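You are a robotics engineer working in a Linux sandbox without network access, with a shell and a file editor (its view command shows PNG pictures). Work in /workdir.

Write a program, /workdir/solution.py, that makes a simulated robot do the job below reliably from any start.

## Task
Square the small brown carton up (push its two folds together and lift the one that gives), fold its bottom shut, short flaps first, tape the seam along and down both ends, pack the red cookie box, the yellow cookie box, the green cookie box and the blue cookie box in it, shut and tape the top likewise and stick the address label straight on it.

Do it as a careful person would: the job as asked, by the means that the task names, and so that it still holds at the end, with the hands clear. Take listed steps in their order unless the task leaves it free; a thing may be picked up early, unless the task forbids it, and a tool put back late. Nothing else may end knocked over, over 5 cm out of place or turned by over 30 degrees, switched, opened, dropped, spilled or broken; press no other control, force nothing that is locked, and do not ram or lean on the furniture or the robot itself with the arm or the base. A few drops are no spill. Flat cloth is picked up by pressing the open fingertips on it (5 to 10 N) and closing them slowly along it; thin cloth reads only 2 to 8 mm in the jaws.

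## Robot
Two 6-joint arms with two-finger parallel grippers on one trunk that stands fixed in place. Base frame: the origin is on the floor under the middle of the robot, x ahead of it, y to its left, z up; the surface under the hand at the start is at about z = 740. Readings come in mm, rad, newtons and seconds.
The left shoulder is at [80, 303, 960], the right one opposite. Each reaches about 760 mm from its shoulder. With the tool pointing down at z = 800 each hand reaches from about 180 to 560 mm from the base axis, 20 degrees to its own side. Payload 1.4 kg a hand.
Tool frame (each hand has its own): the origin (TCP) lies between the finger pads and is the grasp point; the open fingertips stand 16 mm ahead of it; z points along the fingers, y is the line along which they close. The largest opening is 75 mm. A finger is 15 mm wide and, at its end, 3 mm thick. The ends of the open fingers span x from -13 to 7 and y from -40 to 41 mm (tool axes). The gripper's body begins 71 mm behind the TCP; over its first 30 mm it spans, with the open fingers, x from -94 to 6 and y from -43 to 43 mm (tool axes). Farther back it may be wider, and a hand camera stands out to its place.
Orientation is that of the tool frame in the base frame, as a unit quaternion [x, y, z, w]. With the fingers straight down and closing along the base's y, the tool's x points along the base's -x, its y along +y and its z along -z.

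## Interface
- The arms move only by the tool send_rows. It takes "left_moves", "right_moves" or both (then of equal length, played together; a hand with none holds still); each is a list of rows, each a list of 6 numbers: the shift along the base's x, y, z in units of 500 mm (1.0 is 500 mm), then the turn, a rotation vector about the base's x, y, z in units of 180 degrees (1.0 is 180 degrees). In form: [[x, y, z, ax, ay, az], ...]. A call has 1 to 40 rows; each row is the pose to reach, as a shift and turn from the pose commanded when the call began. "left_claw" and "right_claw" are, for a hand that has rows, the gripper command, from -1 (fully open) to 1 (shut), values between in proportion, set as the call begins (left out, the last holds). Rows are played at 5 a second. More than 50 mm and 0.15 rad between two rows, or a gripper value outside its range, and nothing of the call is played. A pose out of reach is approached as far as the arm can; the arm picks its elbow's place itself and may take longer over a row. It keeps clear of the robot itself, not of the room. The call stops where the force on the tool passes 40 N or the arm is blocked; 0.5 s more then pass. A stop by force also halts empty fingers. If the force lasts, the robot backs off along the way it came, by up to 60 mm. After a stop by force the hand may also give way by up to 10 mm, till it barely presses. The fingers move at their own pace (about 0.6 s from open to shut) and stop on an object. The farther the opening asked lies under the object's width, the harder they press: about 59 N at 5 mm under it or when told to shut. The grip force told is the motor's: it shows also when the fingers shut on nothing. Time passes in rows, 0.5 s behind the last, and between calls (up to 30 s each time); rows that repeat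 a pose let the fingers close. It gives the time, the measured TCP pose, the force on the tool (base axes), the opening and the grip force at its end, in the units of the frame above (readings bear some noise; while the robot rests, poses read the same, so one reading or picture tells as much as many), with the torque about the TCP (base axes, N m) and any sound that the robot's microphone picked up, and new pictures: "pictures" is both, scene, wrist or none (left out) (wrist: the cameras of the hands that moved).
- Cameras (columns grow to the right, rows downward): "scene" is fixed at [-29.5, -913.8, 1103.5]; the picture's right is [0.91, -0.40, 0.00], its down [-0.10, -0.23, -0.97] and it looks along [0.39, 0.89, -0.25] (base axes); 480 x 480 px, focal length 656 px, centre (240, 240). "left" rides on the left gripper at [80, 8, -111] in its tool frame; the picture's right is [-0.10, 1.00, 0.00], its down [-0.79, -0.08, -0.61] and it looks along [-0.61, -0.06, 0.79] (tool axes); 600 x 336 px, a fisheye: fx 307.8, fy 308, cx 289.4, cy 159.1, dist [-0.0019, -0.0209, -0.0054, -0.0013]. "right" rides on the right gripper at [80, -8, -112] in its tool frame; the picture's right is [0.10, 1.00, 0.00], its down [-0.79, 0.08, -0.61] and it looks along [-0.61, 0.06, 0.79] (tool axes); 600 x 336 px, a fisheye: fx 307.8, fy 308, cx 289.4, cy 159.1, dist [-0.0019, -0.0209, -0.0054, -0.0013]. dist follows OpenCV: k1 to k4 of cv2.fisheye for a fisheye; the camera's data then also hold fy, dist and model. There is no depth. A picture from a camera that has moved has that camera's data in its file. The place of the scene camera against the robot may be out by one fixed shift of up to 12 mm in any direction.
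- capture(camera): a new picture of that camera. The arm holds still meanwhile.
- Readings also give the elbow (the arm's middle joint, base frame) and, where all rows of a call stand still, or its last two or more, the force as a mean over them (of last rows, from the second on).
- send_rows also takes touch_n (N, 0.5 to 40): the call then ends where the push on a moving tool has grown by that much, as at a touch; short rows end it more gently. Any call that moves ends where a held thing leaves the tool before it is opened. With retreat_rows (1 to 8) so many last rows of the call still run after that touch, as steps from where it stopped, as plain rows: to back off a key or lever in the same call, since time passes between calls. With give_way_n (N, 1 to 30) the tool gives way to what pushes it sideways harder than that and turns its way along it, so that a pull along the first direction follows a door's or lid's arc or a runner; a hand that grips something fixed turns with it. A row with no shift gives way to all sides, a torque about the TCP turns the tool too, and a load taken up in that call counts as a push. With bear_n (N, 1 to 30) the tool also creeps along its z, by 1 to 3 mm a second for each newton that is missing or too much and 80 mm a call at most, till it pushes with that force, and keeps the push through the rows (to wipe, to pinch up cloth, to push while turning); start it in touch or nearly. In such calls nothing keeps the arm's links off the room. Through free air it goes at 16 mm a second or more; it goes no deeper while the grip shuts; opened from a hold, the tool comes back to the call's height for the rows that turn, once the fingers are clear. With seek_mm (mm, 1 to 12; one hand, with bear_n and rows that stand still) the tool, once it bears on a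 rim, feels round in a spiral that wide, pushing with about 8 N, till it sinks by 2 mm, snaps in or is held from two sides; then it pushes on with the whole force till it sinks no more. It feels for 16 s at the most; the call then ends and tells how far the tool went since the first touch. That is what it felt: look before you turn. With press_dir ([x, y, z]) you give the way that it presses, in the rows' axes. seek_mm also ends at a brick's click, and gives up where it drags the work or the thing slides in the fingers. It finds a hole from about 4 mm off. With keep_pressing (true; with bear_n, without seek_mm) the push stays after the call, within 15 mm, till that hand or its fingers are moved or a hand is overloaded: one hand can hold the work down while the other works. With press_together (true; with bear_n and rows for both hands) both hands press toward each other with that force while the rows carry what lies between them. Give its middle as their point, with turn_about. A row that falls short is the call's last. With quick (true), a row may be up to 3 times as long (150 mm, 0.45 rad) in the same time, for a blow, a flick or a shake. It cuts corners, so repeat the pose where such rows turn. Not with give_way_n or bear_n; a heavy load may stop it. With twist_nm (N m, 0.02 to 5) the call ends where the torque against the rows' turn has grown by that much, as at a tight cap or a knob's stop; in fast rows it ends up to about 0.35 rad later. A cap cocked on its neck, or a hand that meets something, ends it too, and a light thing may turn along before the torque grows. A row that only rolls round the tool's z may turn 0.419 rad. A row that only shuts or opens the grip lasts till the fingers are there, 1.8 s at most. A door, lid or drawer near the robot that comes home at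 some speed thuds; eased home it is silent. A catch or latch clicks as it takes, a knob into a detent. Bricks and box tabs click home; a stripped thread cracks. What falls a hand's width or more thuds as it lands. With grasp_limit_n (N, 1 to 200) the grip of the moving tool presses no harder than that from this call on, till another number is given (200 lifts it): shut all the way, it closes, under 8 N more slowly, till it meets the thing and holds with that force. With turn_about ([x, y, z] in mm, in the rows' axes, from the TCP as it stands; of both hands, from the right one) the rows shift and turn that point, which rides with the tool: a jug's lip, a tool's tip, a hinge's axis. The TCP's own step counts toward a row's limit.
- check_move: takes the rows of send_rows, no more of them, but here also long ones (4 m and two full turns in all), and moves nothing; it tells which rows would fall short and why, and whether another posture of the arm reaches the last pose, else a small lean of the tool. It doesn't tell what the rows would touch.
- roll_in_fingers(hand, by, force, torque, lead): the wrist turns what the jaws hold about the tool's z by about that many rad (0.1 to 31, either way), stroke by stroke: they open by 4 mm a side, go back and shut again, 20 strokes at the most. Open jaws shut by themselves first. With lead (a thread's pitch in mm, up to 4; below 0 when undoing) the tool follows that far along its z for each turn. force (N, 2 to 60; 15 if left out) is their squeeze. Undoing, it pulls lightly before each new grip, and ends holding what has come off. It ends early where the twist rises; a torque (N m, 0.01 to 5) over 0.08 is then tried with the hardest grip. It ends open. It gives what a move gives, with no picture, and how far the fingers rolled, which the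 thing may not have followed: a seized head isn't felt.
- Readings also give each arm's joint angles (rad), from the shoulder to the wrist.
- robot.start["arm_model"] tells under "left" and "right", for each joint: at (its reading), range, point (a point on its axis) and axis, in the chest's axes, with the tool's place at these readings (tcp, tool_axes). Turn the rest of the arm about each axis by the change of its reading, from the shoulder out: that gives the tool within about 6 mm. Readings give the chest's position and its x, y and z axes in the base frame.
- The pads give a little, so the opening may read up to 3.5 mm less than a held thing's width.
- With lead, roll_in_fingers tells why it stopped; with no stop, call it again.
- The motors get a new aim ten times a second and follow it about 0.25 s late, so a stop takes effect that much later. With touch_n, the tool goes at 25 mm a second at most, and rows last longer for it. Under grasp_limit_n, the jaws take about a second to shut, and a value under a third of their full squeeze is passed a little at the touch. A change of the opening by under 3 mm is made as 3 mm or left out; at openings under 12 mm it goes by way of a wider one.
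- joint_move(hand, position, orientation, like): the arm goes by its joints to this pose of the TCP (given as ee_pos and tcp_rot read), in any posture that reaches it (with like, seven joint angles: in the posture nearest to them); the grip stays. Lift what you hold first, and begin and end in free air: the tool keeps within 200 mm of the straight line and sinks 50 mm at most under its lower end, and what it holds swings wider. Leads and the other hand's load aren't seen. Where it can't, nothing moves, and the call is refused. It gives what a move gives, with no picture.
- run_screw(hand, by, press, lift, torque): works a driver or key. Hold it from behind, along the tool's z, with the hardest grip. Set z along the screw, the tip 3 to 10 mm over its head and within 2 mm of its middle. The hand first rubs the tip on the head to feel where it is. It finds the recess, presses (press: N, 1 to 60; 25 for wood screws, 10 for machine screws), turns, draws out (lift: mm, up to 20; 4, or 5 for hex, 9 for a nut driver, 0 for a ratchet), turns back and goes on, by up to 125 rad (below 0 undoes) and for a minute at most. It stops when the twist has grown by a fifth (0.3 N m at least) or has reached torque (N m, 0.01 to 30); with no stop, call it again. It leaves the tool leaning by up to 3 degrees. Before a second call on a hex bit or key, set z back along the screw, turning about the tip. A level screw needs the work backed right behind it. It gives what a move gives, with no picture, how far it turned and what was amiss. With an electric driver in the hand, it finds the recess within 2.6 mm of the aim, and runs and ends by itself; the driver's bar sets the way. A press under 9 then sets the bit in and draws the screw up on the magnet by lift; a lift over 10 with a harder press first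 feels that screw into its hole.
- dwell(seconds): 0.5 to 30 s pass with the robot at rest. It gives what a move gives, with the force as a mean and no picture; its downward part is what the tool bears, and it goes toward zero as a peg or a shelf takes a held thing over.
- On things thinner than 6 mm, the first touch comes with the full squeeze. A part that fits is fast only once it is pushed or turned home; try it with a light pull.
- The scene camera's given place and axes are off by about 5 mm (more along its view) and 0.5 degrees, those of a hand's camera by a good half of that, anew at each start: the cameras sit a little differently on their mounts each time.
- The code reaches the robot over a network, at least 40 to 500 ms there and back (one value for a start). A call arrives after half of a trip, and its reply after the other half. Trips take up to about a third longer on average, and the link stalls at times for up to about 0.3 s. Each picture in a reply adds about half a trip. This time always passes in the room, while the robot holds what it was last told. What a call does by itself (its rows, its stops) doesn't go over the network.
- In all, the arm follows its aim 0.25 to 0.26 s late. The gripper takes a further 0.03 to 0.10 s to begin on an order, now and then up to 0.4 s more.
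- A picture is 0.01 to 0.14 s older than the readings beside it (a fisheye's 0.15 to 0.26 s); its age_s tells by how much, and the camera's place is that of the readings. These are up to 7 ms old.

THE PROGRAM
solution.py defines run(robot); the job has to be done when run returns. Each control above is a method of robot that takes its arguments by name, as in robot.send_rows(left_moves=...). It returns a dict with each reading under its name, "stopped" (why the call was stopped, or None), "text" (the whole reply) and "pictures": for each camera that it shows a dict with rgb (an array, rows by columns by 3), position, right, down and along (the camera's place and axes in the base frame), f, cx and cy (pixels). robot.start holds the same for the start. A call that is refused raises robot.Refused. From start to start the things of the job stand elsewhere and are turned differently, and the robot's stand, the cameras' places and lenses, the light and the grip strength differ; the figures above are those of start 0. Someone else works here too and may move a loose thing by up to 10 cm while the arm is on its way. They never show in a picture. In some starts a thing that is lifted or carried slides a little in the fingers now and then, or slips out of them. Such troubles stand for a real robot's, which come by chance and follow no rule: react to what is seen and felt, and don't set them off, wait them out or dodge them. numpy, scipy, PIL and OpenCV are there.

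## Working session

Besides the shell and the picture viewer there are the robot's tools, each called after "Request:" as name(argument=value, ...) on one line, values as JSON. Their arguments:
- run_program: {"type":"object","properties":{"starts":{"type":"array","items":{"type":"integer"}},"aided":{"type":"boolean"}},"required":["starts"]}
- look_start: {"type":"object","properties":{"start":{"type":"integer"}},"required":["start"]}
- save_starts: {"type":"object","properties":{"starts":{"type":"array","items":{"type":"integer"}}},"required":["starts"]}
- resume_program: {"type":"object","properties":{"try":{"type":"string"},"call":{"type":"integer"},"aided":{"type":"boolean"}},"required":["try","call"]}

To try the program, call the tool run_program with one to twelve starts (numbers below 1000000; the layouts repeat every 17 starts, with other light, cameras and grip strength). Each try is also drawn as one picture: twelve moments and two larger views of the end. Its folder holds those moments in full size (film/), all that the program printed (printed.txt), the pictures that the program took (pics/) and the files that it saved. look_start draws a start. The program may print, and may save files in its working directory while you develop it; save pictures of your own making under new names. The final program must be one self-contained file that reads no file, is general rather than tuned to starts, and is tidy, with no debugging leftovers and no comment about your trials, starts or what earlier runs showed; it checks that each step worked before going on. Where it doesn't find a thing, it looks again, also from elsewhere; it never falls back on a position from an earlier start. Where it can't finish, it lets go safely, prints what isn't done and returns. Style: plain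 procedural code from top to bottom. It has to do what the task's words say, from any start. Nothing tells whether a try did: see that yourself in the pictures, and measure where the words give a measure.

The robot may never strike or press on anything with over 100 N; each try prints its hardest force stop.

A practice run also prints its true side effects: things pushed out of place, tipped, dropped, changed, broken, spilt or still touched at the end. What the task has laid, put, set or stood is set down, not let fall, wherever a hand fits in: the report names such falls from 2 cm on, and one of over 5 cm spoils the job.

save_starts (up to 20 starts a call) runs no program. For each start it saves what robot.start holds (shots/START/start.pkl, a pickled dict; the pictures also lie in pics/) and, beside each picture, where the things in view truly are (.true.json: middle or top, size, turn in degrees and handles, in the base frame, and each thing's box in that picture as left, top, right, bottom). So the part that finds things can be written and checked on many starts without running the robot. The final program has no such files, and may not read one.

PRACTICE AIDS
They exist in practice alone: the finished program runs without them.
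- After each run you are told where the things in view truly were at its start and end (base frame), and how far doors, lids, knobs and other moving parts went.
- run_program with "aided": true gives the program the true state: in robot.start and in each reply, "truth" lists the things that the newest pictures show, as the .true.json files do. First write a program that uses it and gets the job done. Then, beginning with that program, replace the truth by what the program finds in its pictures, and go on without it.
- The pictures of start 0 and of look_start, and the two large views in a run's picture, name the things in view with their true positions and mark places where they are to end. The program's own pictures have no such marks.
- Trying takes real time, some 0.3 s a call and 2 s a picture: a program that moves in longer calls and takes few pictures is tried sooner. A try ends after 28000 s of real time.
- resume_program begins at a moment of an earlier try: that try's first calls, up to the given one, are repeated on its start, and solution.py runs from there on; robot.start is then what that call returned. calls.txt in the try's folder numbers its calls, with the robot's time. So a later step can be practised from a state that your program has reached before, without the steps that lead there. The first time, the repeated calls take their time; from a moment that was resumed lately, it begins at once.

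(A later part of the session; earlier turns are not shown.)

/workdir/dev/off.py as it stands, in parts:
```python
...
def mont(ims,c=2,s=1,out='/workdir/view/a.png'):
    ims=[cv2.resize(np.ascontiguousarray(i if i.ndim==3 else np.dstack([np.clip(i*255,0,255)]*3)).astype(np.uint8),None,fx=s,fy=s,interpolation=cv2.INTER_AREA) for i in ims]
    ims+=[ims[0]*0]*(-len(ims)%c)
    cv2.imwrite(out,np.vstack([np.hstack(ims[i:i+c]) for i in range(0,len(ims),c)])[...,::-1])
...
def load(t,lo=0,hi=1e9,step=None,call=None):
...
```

Request:
run_program(starts=[82,79,80,83,84,89,93], aided=true)

```text
start 82: the program ran to its end; ended at 947 s after 461 calls; force stops 0; side effects: post carton back top is still touched; post carton front top is still touched; picture: runs/144_start82/film.png
truly, at the start (base frame, mm): small brown carton middle [303.0, 102.0, 741.0], turned -80.0 degrees; red cookie box middle [392.0, 401.0, 759.0], turned -68.0 degrees; small brown carton inside top [259.0, 95.0, 818.0], turned -80.0 degrees; yellow cookie box middle [355.0, 281.0, 759.0], turned 131.0 degrees; green cookie box middle [587.0, 376.0, 759.0], turned -38.0 degrees; blue cookie box middle [521.0, 235.0, 759.0], turned 35.0 degrees; address label middle [485.0, -397.0, 815.0], turned -76.0 degrees; small brown carton back bottom flap middle [241.0, -60.0, 750.0], turned to 0.0 degrees (shut 90.0, open 0.0); small brown carton back wall middle [328.0, -46.0, 750.0], turned to 178.0 degrees (shut 90.0, open 0.0); small brown carton right bottom flap middle [249.0, -85.0, 744.0], turned to -0.0 degrees (shut 90.0, open 0.0); small brown carton right wall middle [332.0, -71.0, 744.0], turned to 2.0 degrees (shut 90.0, open 0.0); small brown carton front bottom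 flap middle [217.0, 87.0, 741.0], turned to 0.0 degrees (shut 90.0, open 0.0); small brown carton back top flap middle [415.0, -31.0, 750.0], turned to 0.0 degrees (shut 90.0, open 0.0); small brown carton left bottom flap middle [216.0, 113.0, 748.0], turned to 0.0 degrees (shut 90.0, open 0.0); small brown carton right top flap middle [416.0, -57.0, 744.0], turned to -0.0 degrees (shut 90.0, open 0.0); small brown carton left wall middle [299.0, 127.0, 748.0], turned to 2.0 degrees (shut 90.0, open 0.0)
truly, at the end (base frame, mm): small brown carton middle [480.0, -15.0, 791.0], turned -88.0 degrees; red cookie box middle [378.0, 33.0, 765.0], turned 87.0 degrees; small brown carton inside top [403.0, -18.0, 747.0], turned -88.0 degrees; yellow cookie box middle [448.0, 36.0, 765.0], turned 91.0 degrees; green cookie box middle [452.0, -73.0, 765.0], turned 91.0 degrees; blue cookie box middle [377.0, -77.0, 765.0], turned 92.0 degrees; address label middle [485.0, -397.0, 815.0], turned -76.0 degrees; small brown carton left top flap middle [402.0, 43.0, 838.0], turned to 89.5 degrees (shut 90.0, open 0.0); small brown carton front top flap middle [442.0, -17.0, 846.0], turned to 83.5 degrees (shut 90.0, open 0.0); small brown carton left wall middle [400.0, 81.0, 791.0], turned to 88.1 degrees (shut 90.0, open 0.0); small brown carton back top flap middle [365.0, -24.0, 843.0], turned to 87.6 degrees (shut 90.0, open 0.0); small brown carton left bottom flap middle [402.0, 43.0, 745.0], turned to 89.7 degrees (shut 90.0, open 0.0); small brown carton back wall middle [327.0, -26.0, 791.0], turned to 91.9 degrees (shut 90.0, open 0.0); small brown carton right top flap middle [404.0, -84.0, 838.0], turned to 89.6 degrees (shut 90.0, open 0.0); small brown carton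 front bottom flap middle [442.0, -17.0, 741.0], turned to 90.0 degrees (shut 90.0, open 0.0); small brown carton back bottom flap middle [365.0, -24.0, 741.0], turned to 90.0 degrees (shut 90.0, open 0.0)
truly, parts that move: small brown carton back bottom flap turns from 90 (shut) to 0 (open) degrees: 0 at the start, -7.8 to 90.1 on the way, 90 at the end; small brown carton back wall turns from 90 (shut) to 0 (open) degrees: 178 at the start, 45 to 178 on the way, 91.9 at the end; small brown carton right bottom flap turns from 90 (shut) to 0 (open) degrees: -0 at the start, -0 to 150.9 on the way, 89.7 at the end; small brown carton right wall turns from 90 (shut) to 0 (open) degrees: 2 at the start, 2 to 135 on the way, 88.1 at the end; small brown carton front bottom flap turns from 90 (shut) to 0 (open) degrees: 0 at the start, 0 to 90.3 on the way, 90 at the end; small brown carton back top flap turns from 90 (shut) to 0 (open) degrees: 0 at the start, -1 to 90.3 on the way, 87.6 at the end; small brown carton left bottom flap turns from 90 (shut) to 0 (open) degrees: 0 at the start, -0.1 to 152.2 on the way, 89.7 at the end; small brown carton right top flap turns from 90 (shut) to 0 (open) degrees: -0 at the start, -1.5 to 134.3 on the way, 89.6 at the end
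FAIL 11 # 461 the gun was not found

start 79: the program ran to its end; ended at 1105 s after 557 calls; force stops 0; side effects: none; picture: runs/144_start79/film.png
truly, at the start (base frame, mm): small brown carton middle [397.0, 79.0, 741.0], turned -77.0 degrees; red cookie box middle [505.0, 313.0, 759.0], turned -27.0 degrees; small brown carton inside top [354.0, 69.0, 818.0], turned -77.0 degrees; yellow cookie box middle [397.0, 313.0, 759.0], turned -122.0 degrees; green cookie box middle [615.0, 229.0, 759.0], turned -90.0 degrees; blue cookie box middle [529.0, 465.0, 759.0], turned -179.0 degrees; address label middle [426.0, -418.0, 815.0], turned -104.0 degrees; small brown carton back bottom flap middle [346.0, -87.0, 750.0], turned to 0.0 degrees (shut 90.0, open 0.0); small brown carton front bottom flap middle [312.0, 59.0, 741.0], turned to 0.0 degrees (shut 90.0, open 0.0); small brown carton left bottom flap middle [309.0, 84.0, 748.0], turned to 0.0 degrees (shut 90.0, open 0.0); small brown carton left wall middle [392.0, 103.0, 748.0], turned to 2.0 degrees (shut 90.0, open 0.0); small brown carton back wall middle [432.0, -67.0, 750.0], turned to 178.0 degrees (shut 90.0, open 0.0); small brown carton left top flap middle [474.0, 123.0, 748.0], turned to 0.0 degrees (shut 90.0, open 0.0); small brown carton front top flap middle [483.0, 99.0, 741.0], turned to 0.0 degrees (shut 90.0, open 0.0); small brown carton back top flap middle [518.0, -47.0, 750.0], turned to 0.0 degrees (shut 90.0, open 0.0); red tape gun middle [476.0, -254.0, 769.0], turned 0.0 degrees
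truly, at the end (base frame, mm): small brown carton middle [487.0, -16.0, 791.0], turned -87.0 degrees; address label middle [379.0, -26.0, 843.0], turned 3.0 degrees; small brown carton right top flap middle [413.0, -86.0, 838.0], turned to 90.0 degrees (shut 90.0, open 0.0); small brown carton left top flap middle [408.0, 41.0, 838.0], turned to 90.0 degrees (shut 90.0, open 0.0); small brown carton back top flap middle [372.0, -28.0, 841.0], turned to 90.3 degrees (shut 90.0, open 0.0); small brown carton right wall middle [416.0, -124.0, 791.0], turned to 88.1 degrees (shut 90.0, open 0.0); small brown carton left wall middle [404.0, 79.0, 791.0], turned to 88.1 degrees (shut 90.0, open 0.0); small brown carton front top flap middle [449.0, -18.0, 841.0], turned to 90.0 degrees (shut 90.0, open 0.0)
truly, parts that move: small brown carton back bottom flap turns from 90 (shut) to 0 (open) degrees: 0 at the start, -8.2 to 90.1 on the way, 90 at the end; small brown carton front bottom flap turns from 90 (shut) to 0 (open) degrees: 0 at the start, 0 to 90.3 on the way, 90 at the end; small brown carton left bottom flap turns from 90 (shut) to 0 (open) degrees: 0 at the start, -0.2 to 151.8 on the way, 89.7 at the end; small brown carton left wall turns from 90 (shut) to 0 (open) degrees: 2 at the start, 2 to 135 on the way, 88.1 at the end; small brown carton back wall turns from 90 (shut) to 0 (open) degrees: 178 at the start, 45 to 178 on the way, 91.9 at the end; small brown carton left top flap turns from 90 (shut) to 0 (open) degrees: 0 at the start, 0 to 134.4 on the way, 90 at the end; small brown carton front top flap turns from 90 (shut) to 0 (open) degrees: 0 at the start, -6.7 to 90.1 on the way, 90 at the end; small brown carton back top flap turns from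 90 (shut) to 0 (open) degrees: 0 at the start, 0 to 90.3 on the way, 90.3 at the end
OK to 16 # 557

start 80: the program ran to its end; ended at 929 s after 421 calls; force stops 0; side effects: post carton front top is still touched; picture: runs/144_start80/film.png
truly, at the start (base frame, mm): small brown carton middle [477.0, 82.0, 741.0], turned -109.0 degrees; red cookie box middle [352.0, 433.0, 759.0], turned -135.0 degrees; small brown carton inside top [435.0, 97.0, 818.0], turned -109.0 degrees; yellow cookie box middle [339.0, 313.0, 759.0], turned -168.0 degrees; green cookie box middle [564.0, 278.0, 759.0], turned 126.0 degrees; blue cookie box middle [532.0, 473.0, 759.0], turned -77.0 degrees; address label middle [574.0, -381.0, 815.0], turned -87.0 degrees; small brown carton back bottom flap middle [345.0, -31.0, 750.0], turned to 0.0 degrees (shut 90.0, open 0.0); small brown carton right bottom flap middle [340.0, -56.0, 744.0], turned to -0.0 degrees (shut 90.0, open 0.0); small brown carton back wall middle [428.0, -60.0, 750.0], turned to 178.0 degrees (shut 90.0, open 0.0); small brown carton right wall middle [419.0, -84.0, 744.0], turned to 2.0 degrees (shut 90.0, open 0.0); small brown carton front bottom flap middle [394.0, 111.0, 741.0], turned to 0.0 degrees (shut 90.0, open 0.0); small brown carton left bottom flap middle [406.0, 133.0, 748.0], turned to 0.0 degrees (shut 90.0, open 0.0); small brown carton back top flap middle [511.0, -89.0, 750.0], turned to 0.0 degrees (shut 90.0, open 0.0); small brown carton left wall middle [485.0, 106.0, 748.0], turned to 2.0 degrees (shut 90.0, open 0.0); small brown carton front top flap middle [560.0, 53.0, 741.0], turned to 0.0 degrees (shut 90.0, open 0.0)
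truly, at the end (base frame, mm): small brown carton middle [430.0, 45.0, 793.0], turned -124.0 degrees; red cookie box middle [372.0, 526.0, 767.0], turned -150.0 degrees; yellow cookie box middle [367.0, 147.0, 766.0], turned 48.0 degrees; blue cookie box middle [321.0, 58.0, 766.0], turned 56.0 degrees; address label middle [574.0, -381.0, 815.0], turned -87.0 degrees; small brown carton right top flap middle [307.0, 2.0, 877.0], turned to -1.0 degrees (shut 90.0, open 0.0); small brown carton front top flap middle [429.0, 46.0, 880.0], turned to 0.9 degrees (shut 90.0, open 0.0); small brown carton right wall middle [307.0, 2.0, 793.0], turned to 87.4 degrees (shut 90.0, open 0.0); small brown carton back top flap middle [300.0, 127.0, 880.0], turned to 0.5 degrees (shut 90.0, open 0.0); small brown carton left top flap middle [422.0, 170.0, 876.0], turned to 1.2 degrees (shut 90.0, open 0.0); small brown carton back wall middle [300.0, 126.0, 792.0], turned to 92.6 degrees (shut 90.0, open 0.0); small brown carton left wall middle [422.0, 170.0, 792.0], turned to 87.4 degrees (shut 90.0, open 0.0); red tape gun middle [420.0, -338.0, 769.0], turned 97.0 degrees; label feeder middle [600.0, -380.0, 777.0], turned -87.0 degrees
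truly, parts that move: small brown carton back bottom flap turns from 90 (shut) to 0 (open) degrees: 0 at the start, -8.8 to 90.3 on the way, 89.7 at the end; small brown carton right bottom flap turns from 90 (shut) to 0 (open) degrees: -0 at the start, -0 to 150.9 on the way, 89.7 at the end; small brown carton back wall turns from 90 (shut) to 0 (open) degrees: 178 at the start, 45 to 178 on the way, 92.6 at the end; small brown carton right wall turns from 90 (shut) to 0 (open) degrees: 2 at the start, 2 to 135 on the way, 87.4 at the end; small brown carton front bottom flap turns from 90 (shut) to 0 (open) degrees: 0 at the start, 0 to 90.3 on the way, 89.8 at the end; small brown carton left bottom flap turns from 90 (shut) to 0 (open) degrees: 0 at the start, -0.2 to 152.9 on the way, 89.7 at the end; small brown carton back top flap turns from 90 (shut) to 0 (open) degrees: 0 at the start, -0.2 to 2.6 on the way, 0.5 at the end; small brown carton left wall turns from 90 (shut) to 0 (open) degrees: 2 at the start, 2 to 135 on the way, 87.4 at the end
FAIL 9 # 421 the red was not found

start 83: the program ran to its end; ended at 1104 s after 557 calls; force stops 0; side effects: none; picture: runs/144_start83/film.png
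truly, at the start (base frame, mm): red cookie box middle [353.0, 408.0, 759.0], turned 174.0 degrees; small brown carton inside top [568.0, 25.0, 818.0], turned 178.0 degrees; yellow cookie box middle [440.0, 176.0, 759.0], turned 9.0 degrees; green cookie box middle [467.0, 403.0, 759.0], turned 161.0 degrees; blue cookie box middle [617.0, 220.0, 759.0], turned 152.0 degrees; address label middle [573.0, -374.0, 815.0], turned -85.0 degrees; small brown carton right top flap middle [388.0, -97.0, 744.0], turned to -0.0 degrees (shut 90.0, open 0.0); small brown carton back top flap middle [413.0, -101.0, 750.0], turned to 0.0 degrees (shut 90.0, open 0.0); small brown carton right wall middle [391.0, -12.0, 744.0], turned to 2.0 degrees (shut 90.0, open 0.0); small brown carton back wall middle [416.0, -13.0, 750.0], turned to 178.0 degrees (shut 90.0, open 0.0); small brown carton right bottom flap middle [395.0, 72.0, 744.0], turned to -0.0 degrees (shut 90.0, open 0.0); small brown carton back bottom flap middle [420.0, 74.0, 750.0], turned to 0.0 degrees (shut 90.0, open 0.0); red tape gun middle [486.0, -257.0, 769.0], turned 15.0 degrees; small brown carton front top flap middle [562.0, -107.0, 741.0], turned to 0.0 degrees (shut 90.0, open 0.0); small brown carton left top flap middle [588.0, -105.0, 748.0], turned to 0.0 degrees (shut 90.0, open 0.0); small brown carton front bottom flap middle [570.0, 68.0, 741.0], turned to 0.0 degrees (shut 90.0, open 0.0)
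truly, at the end (base frame, mm): small brown carton middle [484.0, -18.0, 791.0], turned -87.0 degrees; small brown carton inside top [408.0, -21.0, 747.0], turned -87.0 degrees; address label middle [376.0, -20.0, 843.0], turned 3.0 degrees; small brown carton right top flap middle [410.0, -87.0, 838.0], turned to 90.0 degrees (shut 90.0, open 0.0); small brown carton back top flap middle [370.0, -28.0, 841.0], turned to 90.3 degrees (shut 90.0, open 0.0); small brown carton left top flap middle [406.0, 40.0, 838.0], turned to 90.0 degrees (shut 90.0, open 0.0); small brown carton right wall middle [413.0, -125.0, 791.0], turned to 88.1 degrees (shut 90.0, open 0.0); small brown carton front top flap middle [446.0, -19.0, 841.0], turned to 90.2 degrees (shut 90.0, open 0.0); small brown carton left wall middle [403.0, 78.0, 791.0], turned to 88.1 degrees (shut 90.0, open 0.0); red tape gun middle [472.0, -257.0, 769.0], turned 16.0 degrees
truly, parts that move: small brown carton right top flap turns from 90 (shut) to 0 (open) degrees: -0 at the start, -0.6 to 133 on the way, 90 at the end; small brown carton back top flap turns from 90 (shut) to 0 (open) degrees: 0 at the start, 0 to 90.3 on the way, 90.3 at the end; small brown carton right wall turns from 90 (shut) to 0 (open) degrees: 2 at the start, 2 to 92.4 on the way, 88.1 at the end; small brown carton back wall turns from 90 (shut) to 0 (open) degrees: 178 at the start, 45 to 178 on the way, 91.9 at the end; small brown carton right bottom flap turns from 90 (shut) to 0 (open) degrees: -0 at the start, -0 to 151.2 on the way, 89.7 at the end; small brown carton back bottom flap turns from 90 (shut) to 0 (open) degrees: 0 at the start, -8.7 to 90.3 on the way, 90 at the end; small brown carton front top flap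 turns from 90 (shut) to 0 (open) degrees: 0 at the start, -5.9 to 90.3 on the way, 90.2 at the end; small brown carton left top flap turns from 90 (shut) to 0 (open) degrees: 0 at the start, 0 to 134.5 on the way, 90 at the end
OK to 16 # 557

start 84: the program ran to its end; ended at 1198 s after 596 calls; force stops 0; side effects: none; picture: runs/144_start84/film.png
truly, at the start (base frame, mm): red cookie box middle [495.0, 415.0, 759.0], turned -148.0 degrees; small brown carton inside top [418.0, 87.0, 818.0], turned -95.0 degrees; yellow cookie box middle [644.0, 333.0, 759.0], turned -137.0 degrees; green cookie box middle [387.0, 268.0, 759.0], turned 102.0 degrees; blue cookie box middle [680.0, -14.0, 759.0], turned 97.0 degrees; address label middle [550.0, -449.0, 815.0], turned -94.0 degrees; small brown carton back bottom flap middle [362.0, -59.0, 750.0], turned to 0.0 degrees (shut 90.0, open 0.0); small brown carton right bottom flap middle [363.0, -84.0, 744.0], turned to -0.0 degrees (shut 90.0, open 0.0); small brown carton left bottom flap middle [380.0, 115.0, 748.0], turned to 0.0 degrees (shut 90.0, open 0.0); small brown carton front bottom flap middle [375.0, 90.0, 741.0], turned to 0.0 degrees (shut 90.0, open 0.0); small brown carton back wall middle [449.0, -66.0, 750.0], turned to 178.0 degrees (shut 90.0, open 0.0); small brown carton right wall middle [447.0, -92.0, 744.0], turned to 2.0 degrees (shut 90.0, open 0.0); small brown carton left wall middle [464.0, 108.0, 748.0], turned to 2.0 degrees (shut 90.0, open 0.0); small brown carton back top flap middle [537.0, -74.0, 750.0], turned to 0.0 degrees (shut 90.0, open 0.0); small brown carton right top flap middle [532.0, -99.0, 744.0], turned to -0.0 degrees (shut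 90.0, open 0.0); small brown carton left top flap middle [548.0, 101.0, 748.0], turned to 0.0 degrees (shut 90.0, open 0.0)
truly, at the end (base frame, mm): small brown carton middle [487.0, -17.0, 791.0], turned -87.0 degrees; address label middle [382.0, -23.0, 843.0], turned 2.0 degrees; small brown carton right top flap middle [412.0, -87.0, 838.0], turned to 90.0 degrees (shut 90.0, open 0.0); small brown carton left top flap middle [409.0, 40.0, 838.0], turned to 90.0 degrees (shut 90.0, open 0.0); small brown carton back top flap middle [372.0, -28.0, 841.0], turned to 90.3 degrees (shut 90.0, open 0.0); small brown carton right wall middle [415.0, -125.0, 791.0], turned to 88.0 degrees (shut 90.0, open 0.0); small brown carton front top flap middle [449.0, -19.0, 841.0], turned to 90.2 degrees (shut 90.0, open 0.0); small brown carton left wall middle [406.0, 78.0, 791.0], turned to 88.0 degrees (shut 90.0, open 0.0)
truly, parts that move: small brown carton back bottom flap turns from 90 (shut) to 0 (open) degrees: 0 at the start, -7.9 to 90.3 on the way, 90 at the end; small brown carton right bottom flap turns from 90 (shut) to 0 (open) degrees: -0 at the start, -0 to 151.4 on the way, 89.7 at the end; small brown carton left bottom flap turns from 90 (shut) to 0 (open) degrees: 0 at the start, -1 to 151.9 on the way, 89.7 at the end; small brown carton front bottom flap turns from 90 (shut) to 0 (open) degrees: 0 at the start, 0 to 90.3 on the way, 90 at the end; small brown carton back wall turns from 90 (shut) to 0 (open) degrees: 178 at the start, 45 to 178 on the way, 92 at the end; small brown carton right wall turns from 90 (shut) to 0 (open) degrees: 2 at the start, 2 to 135 on the way, 88 at the end; small brown carton left wall turns from 90 (shut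) to 0 (open) degrees: 2 at the start, 2 to 135 on the way, 88 at the end; small brown carton back top flap turns from 90 (shut) to 0 (open) degrees: 0 at the start, -0.1 to 90.3 on the way, 90.3 at the end
OK to 16 # 596

start 89: the program ran to its end; ended at 1108 s after 559 calls; force stops 0; side effects: none; picture: runs/144_start89/film.png
truly, at the start (base frame, mm): red cookie box middle [437.0, 376.0, 759.0], turned -102.0 degrees; small brown carton inside top [412.0, 39.0, 818.0], turned -101.0 degrees; yellow cookie box middle [543.0, 223.0, 759.0], turned 1.0 degrees; green cookie box middle [688.0, 219.0, 759.0], turned 95.0 degrees; blue cookie box middle [632.0, -95.0, 759.0], turned -161.0 degrees; address label middle [447.0, -472.0, 815.0], turned -91.0 degrees; small brown carton back bottom flap middle [340.0, -100.0, 750.0], turned to 0.0 degrees (shut 90.0, open 0.0); small brown carton back wall middle [427.0, -117.0, 750.0], turned to 178.0 degrees (shut 90.0, open 0.0); small brown carton left bottom flap middle [378.0, 71.0, 748.0], turned to 0.0 degrees (shut 90.0, open 0.0); small brown carton right wall middle [422.0, -142.0, 744.0], turned to 2.0 degrees (shut 90.0, open 0.0); small brown carton front bottom flap middle [370.0, 47.0, 741.0], turned to 0.0 degrees (shut 90.0, open 0.0); small brown carton left wall middle [461.0, 55.0, 748.0], turned to 2.0 degrees (shut 90.0, open 0.0); small brown carton back top flap middle [513.0, -134.0, 750.0], turned to 0.0 degrees (shut 90.0, open 0.0); red tape gun middle [425.0, -311.0, 769.0], turned 6.0 degrees; small brown carton left top flap middle [544.0, 38.0, 748.0], turned to 0.0 degrees (shut 90.0, open 0.0); small brown carton front top flap middle [542.0, 13.0,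 741.0], turned to 0.0 degrees (shut 90.0, open 0.0)
truly, at the end (base frame, mm): small brown carton middle [485.0, -15.0, 791.0], turned -87.0 degrees; address label middle [379.0, -26.0, 843.0], turned 3.0 degrees; small brown carton right top flap middle [411.0, -86.0, 838.0], turned to 90.0 degrees (shut 90.0, open 0.0); small brown carton left top flap middle [406.0, 41.0, 838.0], turned to 90.0 degrees (shut 90.0, open 0.0); small brown carton back top flap middle [370.0, -27.0, 841.0], turned to 90.3 degrees (shut 90.0, open 0.0); small brown carton right wall middle [414.0, -124.0, 791.0], turned to 88.0 degrees (shut 90.0, open 0.0); small brown carton left wall middle [403.0, 79.0, 791.0], turned to 88.0 degrees (shut 90.0, open 0.0); small brown carton front top flap middle [447.0, -17.0, 841.0], turned to 90.0 degrees (shut 90.0, open 0.0); red tape gun middle [421.0, -312.0, 769.0], turned 7.0 degrees
truly, parts that move: small brown carton back bottom flap turns from 90 (shut) to 0 (open) degrees: 0 at the start, -8.4 to 90.2 on the way, 90 at the end; small brown carton back wall turns from 90 (shut) to 0 (open) degrees: 178 at the start, 45 to 178 on the way, 92 at the end; small brown carton left bottom flap turns from 90 (shut) to 0 (open) degrees: 0 at the start, -0.2 to 152.2 on the way, 89.7 at the end; small brown carton right wall turns from 90 (shut) to 0 (open) degrees: 2 at the start, 2 to 135 on the way, 88 at the end; small brown carton front bottom flap turns from 90 (shut) to 0 (open) degrees: 0 at the start, 0 to 90.3 on the way, 90 at the end; small brown carton left wall turns from 90 (shut) to 0 (open) degrees: 2 at the start, 2 to 135 on the way, 88 at the end; small brown carton back top flap turns from 90 (shut) to 0 (open)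 degrees: 0 at the start, 0 to 90.3 on the way, 90.3 at the end; small brown carton left top flap turns from 90 (shut) to 0 (open) degrees: 0 at the start, 0 to 134.4 on the way, 90 at the end
OK to 16 # 559

start 93: the program ran to its end; ended at 1138 s after 578 calls; force stops 0; side effects: none; picture: runs/144_start93/film.png
truly, at the start (base frame, mm): small brown carton middle [401.0, 24.0, 741.0], turned 96.0 degrees; red cookie box middle [408.0, 445.0, 759.0], turned 2.0 degrees; small brown carton inside top [445.0, 28.0, 818.0], turned 96.0 degrees; yellow cookie box middle [539.0, 376.0, 759.0], turned 101.0 degrees; green cookie box middle [653.0, 314.0, 759.0], turned -131.0 degrees; blue cookie box middle [600.0, 201.0, 759.0], turned -85.0 degrees; address label middle [549.0, -397.0, 815.0], turned -99.0 degrees; small brown carton left top flap middle [319.0, -10.0, 748.0], turned to 0.0 degrees (shut 90.0, open 0.0); small brown carton front top flap middle [313.0, 14.0, 741.0], turned to 0.0 degrees (shut 90.0, open 0.0); small brown carton left wall middle [403.0, -1.0, 748.0], turned to 2.0 degrees (shut 90.0, open 0.0); small brown carton back top flap middle [297.0, 163.0, 750.0], turned to 0.0 degrees (shut 90.0, open 0.0); small brown carton back wall middle [385.0, 173.0, 750.0], turned to 178.0 degrees (shut 90.0, open 0.0); small brown carton left bottom flap middle [487.0, 8.0, 748.0], turned to 0.0 degrees (shut 90.0, open 0.0); small brown carton front bottom flap middle [488.0, 33.0, 741.0], turned to 0.0 degrees (shut 90.0, open 0.0); small brown carton back bottom flap middle [472.0, 182.0, 750.0], turned to 0.0 degrees (shut 90.0, open 0.0); red tape gun middle [464.0, -268.0, 769.0], turned -1.0 degrees
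truly, at the end (base frame, mm): small brown carton middle [489.0, -17.0, 791.0], turned -88.0 degrees; small brown carton inside top [412.0, -19.0, 747.0], turned -88.0 degrees; address label middle [379.0, -19.0, 843.0], turned 2.0 degrees; small brown carton right top flap middle [413.0, -85.0, 838.0], turned to 90.0 degrees (shut 90.0, open 0.0); small brown carton back top flap middle [374.0, -25.0, 841.0], turned to 90.3 degrees (shut 90.0, open 0.0); small brown carton right wall middle [415.0, -123.0, 791.0], turned to 88.0 degrees (shut 90.0, open 0.0); small brown carton left top flap middle [412.0, 42.0, 838.0], turned to 90.0 degrees (shut 90.0, open 0.0); small brown carton front top flap middle [451.0, -18.0, 841.0], turned to 90.1 degrees (shut 90.0, open 0.0); red tape gun middle [458.0, -265.0, 769.0], turned 1.0 degrees
truly, parts that move: small brown carton left top flap turns from 90 (shut) to 0 (open) degrees: 0 at the start, 0 to 134.4 on the way, 90 at the end; small brown carton front top flap turns from 90 (shut) to 0 (open) degrees: 0 at the start, -5.4 to 90.1 on the way, 90.1 at the end; small brown carton left wall turns from 90 (shut) to 0 (open) degrees: 2 at the start, 2 to 135 on the way, 88 at the end; small brown carton back top flap turns from 90 (shut) to 0 (open) degrees: 0 at the start, -0.6 to 90.3 on the way, 90.3 at the end; small brown carton back wall turns from 90 (shut) to 0 (open) degrees: 178 at the start, 45 to 178 on the way, 92 at the end; small brown carton left bottom flap turns from 90 (shut) to 0 (open) degrees: 0 at the start, -0.3 to 151.7 on the way, 89.7 at the end; small brown carton front bottom flap turns from 90 (shut) to 0 (open) degrees: 0 at the start, 0 to 90.3 on the way, 90 at the end; small brown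 carton back bottom flap turns from 90 (shut) to 0 (open) degrees: 0 at the start, -8.2 to 90.2 on the way, 90 at the end
OK to 16 # 578
```

```bash
cd /workdir; tail -22 runs/144_start82/log.txt | cut -c1-170; grep -n "gun down\|thud\|lost" runs/144_start82/log.txt | cut -c1-170; echo; awk '/== 9/{f=1} f' runs/144_start80/log.txt | cut -c1-150 | tail -42
```

```text
#422 (74, 77, 351) l d[-1 4 -4] F[-1 0 6] w75 r d[-5 1 -2] F[3 2 2] w2 mid [404 -18 791] y-88 t90 th88 Bt78 Ft53 Lt89 Rt89
#423 r 44.1 [400.5 -16.9 -87.7]
#423 (90, 89, 339) l d[-2 2 0] F[-3 1 12] w74 r d[-4 -1 -3] F[2 0 1] w2 mid [404 -19 791] y-88 t90 th88 Bt90 Ft57 Lt90 Rt90
#425 right off l d[-2 2 0] F[-2 1 11] w75 r d[0 1 0] F[0 1 -2] w14 mid [404 -20 791] y-88 t90 th88 Bt90 Ft50 Lt90 Rt90
#426 12 l d[0 0 -1] F[-1 0 9] w70 r d[0 1 0] F[0 2 -1] w14 mid [404 -20 791] y-88 t90 th88 Bt90 Ft69 Lt90 Rt90
#427 5 l d[1 -3 -1] F[1 0 10] w61 r d[0 1 0] F[-1 1 -1] w14 mid [403 -20 791] y-88 t90 th88 Bt90 Ft81 Lt90 Rt90
#428 0 l d[2 -7 -1] F[1 -4 11] w57 r d[0 1 0] F[0 1 -1] w14 mid [403 -20 791] y-88 t90 th88 Bt90 Ft87 Lt90 Rt90
#430 carton [400.3 -18.4 -86.9 0.9] 0.95 miss [-2.7 1.1 0.8]
#430 == 11 taking the tape gun again t 866 cpu 49
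#432 gun [316.7 -374.6 71.6] 0.98 miss [-2.3 -2.6 0.6]
#434 gun [320. -370.7 70.8] 0.72 miss [1. 1.3 -0.2]
#437 seat [0.7 -0.2 1.2] 0.20 [0. 0. 0.]
#438 lifted rol [-232 -4 -16] true [-459 -3 -38] e11 t1 c [403 -20] -88 Ft87
#439 ! stopped in row 29 (right hand): the held thing left the tool; the commanded pose is now the measured one
#439 gun lost (old)[319. -371. 826.] y70.0 t1
#442 weak gun [323.2 -32.5 330. ] 0.10
#444 weak gun [587.2 -224.5 150. ] 0.14
#446 weak gun [575.2 -264.5 175. ] 0.12
#456 weak gun [752. -210. 10.] 0.17
#459 weak gun [840. -426. 130.] -0.04
#461 weak gun [664. -254. 160.] -0.18
#461 FAIL the gun was not found ['take_gun', '__exit__', 'gun_may_slip', 'sight']
182:#282 gun down [321. -369.1 71.1] [319. -372. 769.] y71.0 t0
286:#439 gun lost (old)[319. -371. 826.] y70.0 t1

#354 green [427. 105. 779.] y56.0 t17
#354 in l d[-2 0 -2] F[0 0 1] w52 r d[-1 1 1] F[1 1 0] w2 t90 th87
#357 green [431. 101. 766.] y54.0 t0 0.91
#357 out l d[-1 1 -1] F[0 0 -1] w61 r d[1 0 1] F[0 0 0] w2 mid [367 84 792] y-125 t90 th87
#359 blue [526.9 478.2 103.2] 0.79 miss [-5.1 5.2 0.2]
#362 took blue (180, -8, 0) 51.8 [530. 473. 806.] y-76.0 t1
#364 blue [321. 57. 772.] y56.0 t1
#364 in l d[-1 1 0] F[0 1 2] w52 r d[1 0 1] F[0 0 -1] w2 t90 th87
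#367 blue [320. 58. 767.] y56.0 t1 0.70
#367 out l d[-1 0 -1] F[1 0 0] w61 r d[-1 1 1] F[1 0 -1] w2 mid [364 86 792] y-124 t90 th87
#367 carry red [382.7 517. 20.5] left (0, 30, 0) [410.9 432.3 78.9]
#369 red [393.9 519.8 19.9] 0.47 miss [11.9 11.8 0.9]
#375 weak red [362.3 553.1 110. ] 0.19
#377 weak red [382.3 513.1 20. ] 0.30
#377 red [378. 520.9 21. ] 0.55 miss [-3. 8.9 0. ]
#377 carry red [378. 520.9 21. ] left (0, 30, 0) [410.9 432.3 78.9]
#379 red [393.5 524.1 21.1] 0.47 miss [12.5 12.1 0.1]
#385 weak red [362.1 557.2 115. ] 0.18
#387 weak red [378.1 517.2 25. ] 0.29
#387 red [376.4 524.1 23.2] 0.58 miss [-2.6 9.1 0.2]
#387 carry red [376.4 524.1 23.2] left (0, 30, 8) [410.9 432.3 78.9]
#389 red [390.3 530.4 23.2] 0.47 miss [11.3 15.4 0.2]
#395 weak red [355.9 561.2 115. ] 0.18
#397 weak red [375.9 525.2 25. ] 0.29
#397 red [373.2 529.8 25.6] 0.57 miss [-2.8 8.8 -0.4]
#397 carry red [373.2 529.8 25.6] left (0, 30, 8) [410.9 432.3 78.9]
#399 red [386.7 536.3 26.1] 0.47 miss [10.7 15.3 0.1]
#399 carry red [386.7 536.3 26.1] left (0, 40, 8) [410.9 432.3 78.9]
#401 red [390.8 538.5 26.2] 0.47 miss [14.8 17.5 0.2]
#407 weak red [346.7 564. 120. ] 0.25
#407 red [346.7 564. 120. ] 0.00 miss [-25.3 38. 90. ]
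#409 weak red [374.7 528. 30. ] 0.29
#409 red [372.4 528.9 29.4] 0.39 miss [0.4 2.9 -0.6]
#409 weak red [374.7 528. 30. ] 0.29
#409 red [372.4 528.9 29.4] 0.39 miss [0.4 2.9 -0.6]
#419 weak red [392. 562. 70.] 0.25
#419 red [391.6 561.4 69.4] 0.12 miss [19.6 35.4 39.4]
#421 weak red [372. 530. 30.] 0.23
#421 red [371.3 528.1 29. ] 0.35 miss [-0.7 2.1 -1. ]
#421 weak red [372. 530. 30.] 0.23
#421 red [371.3 528.1 29. ] 0.35 miss [-0.7 2.1 -1. ]
#421 FAIL the red was not found ['pack', 'rearrange', 'take_cookie', 'sight']
```

```bash
cd /workdir; grep -n "red \|held thing" runs/144_start80/log.txt | cut -c1-150 | head -20; python3 -c "
import cv2,glob,numpy as np
ims=[]
for t in ('82','80'):
    f=sorted(glob.glob('runs/144_start%s/film/*'%t)); print(f[-3:])
    ims.append(cv2.imread('runs/144_start%s/film.png'%t)[600:])
cv2.imwrite('view/a.png',np.vstack(ims))"
```

```text
12:#64 red [350.2 434. 45.7] 0.56 miss [-1.8 1. 0.7]
45:#122 ! stopped in row 7 (right hand): the held thing left the tool; the commanded pose is now the measured one
197:#313 red [348.8 435.2 45.7] 0.79 miss [-3.2 2.2 0.7]
198:#316 took red (0, -8, 0) 52.5 [353. 433. 807.] y-134.0 t0
199:#317 ! stopped in row 8 (left hand): the held thing left the tool; the commanded pose is now the measured one
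200:#321 weak red [350.3 467.8 140. ] 0.33
201:#321 red [354.5 466.6 142.5] 0.07 miss [-27.5 26.6 -57.5]
202:#323 weak red [366.3 483.8 110. ] 0.32
203:#323 red [368.7 484.7 110.6] 0.15 miss [-13.3 44.7 -89.4]
204:#325 weak red [382.3 443.8 20. ] 0.31
205:#325 red [381.5 448.2 17.9] 0.53 miss [-0.5 8.2 -2.1]
206:#327 red [380.8 450.6 17.2] 0.00 miss [-4.2 -50.4 -1.8]
207:#329 weak red [389.5 504.2 20. ] 0.30
208:#329 red [387.1 510.9 16.4] 0.64 miss [2.1 9.9 -2.6]
209:#331 red [383.3 511.9 19.6] 0.65 miss [-1.7 10.9 0.6]
210:#337 weak red [382.1 514.5 25. ] 0.24
211:#337 red [382.7 517. 20.5] 0.69 miss [0.7 9. 1.5]
230:#367 carry red [382.7 517. 20.5] left (0, 30, 0) [410.9 432.3 78.9]
231:#369 red [393.9 519.8 19.9] 0.47 miss [11.9 11.8 0.9]
232:#375 weak red [362.3 553.1 110. ] 0.19
['runs/144_start82/film/09_691s.png', 'runs/144_start82/film/10_810s.png', 'runs/144_start82/film/11_947s.png']
['runs/144_start80/film/09_688s.png', 'runs/144_start80/film/10_807s.png', 'runs/144_start80/film/11_929s.png']
```

View /workdir/view/a.png

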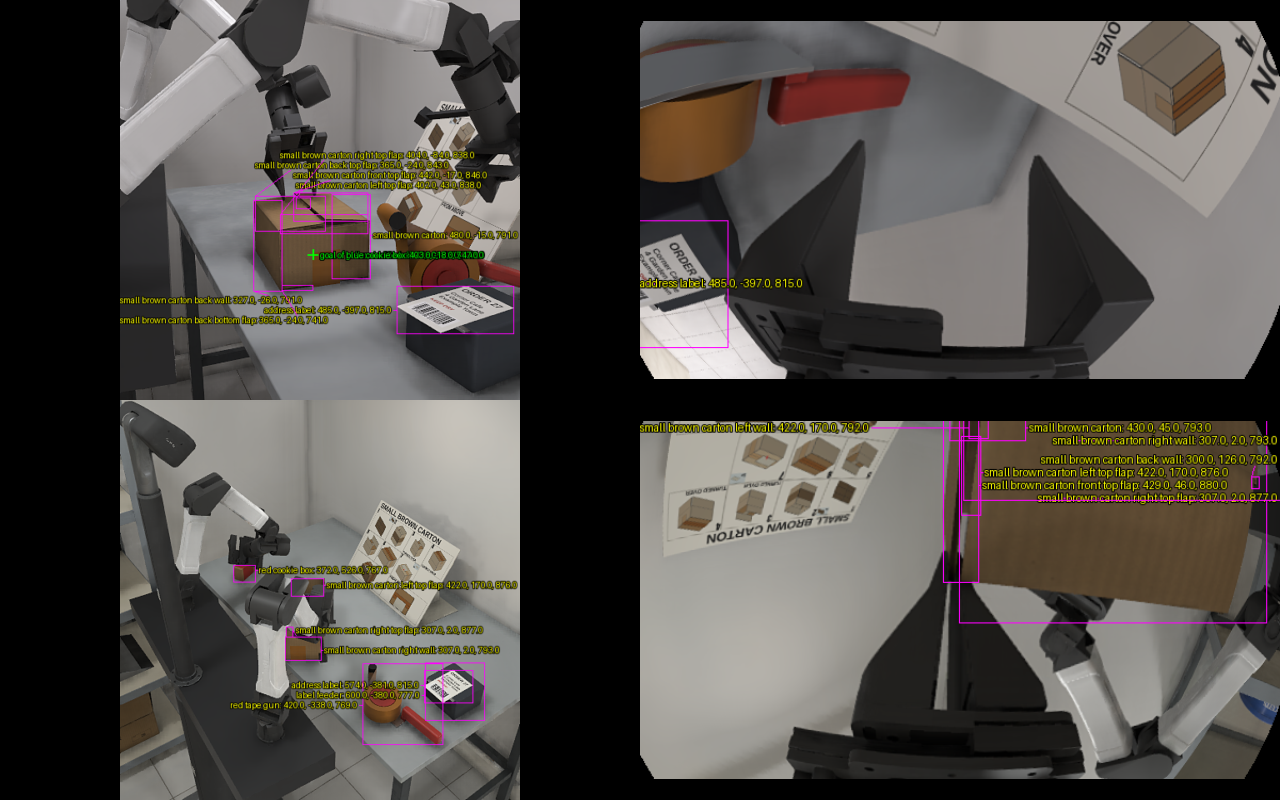

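```bash
cd /workdir; tail -4 runs/120_start12/log.txt | cut -c1-150; cat > /tmp/a.py <<'E'
exec(open('/workdir/dev/off.py').read())
A=load('144_start82',440,447); B=load('144_start80',320,326)
e=cv2.imread('/workdir/runs/120_start12/film.png')[600:,:,::-1]
mont([v['rgb'] for v in A+B[:2]]+[cv2.resize(e[150:374,120:520],(600,336))],2,.9)
E
tools/o
```

```text
#279 tape 0.78 0.35
#280 == 7 laying the tape gun aside t 649 cpu 41
#281 ! stopped in row 7 (right hand): the held thing left the tool; the commanded pose is now the measured one heard: thud
#281 FAIL a thing slipped from the right hand ['park_gun', 'put_gun_down', 'travel', 'go', 'move']
```

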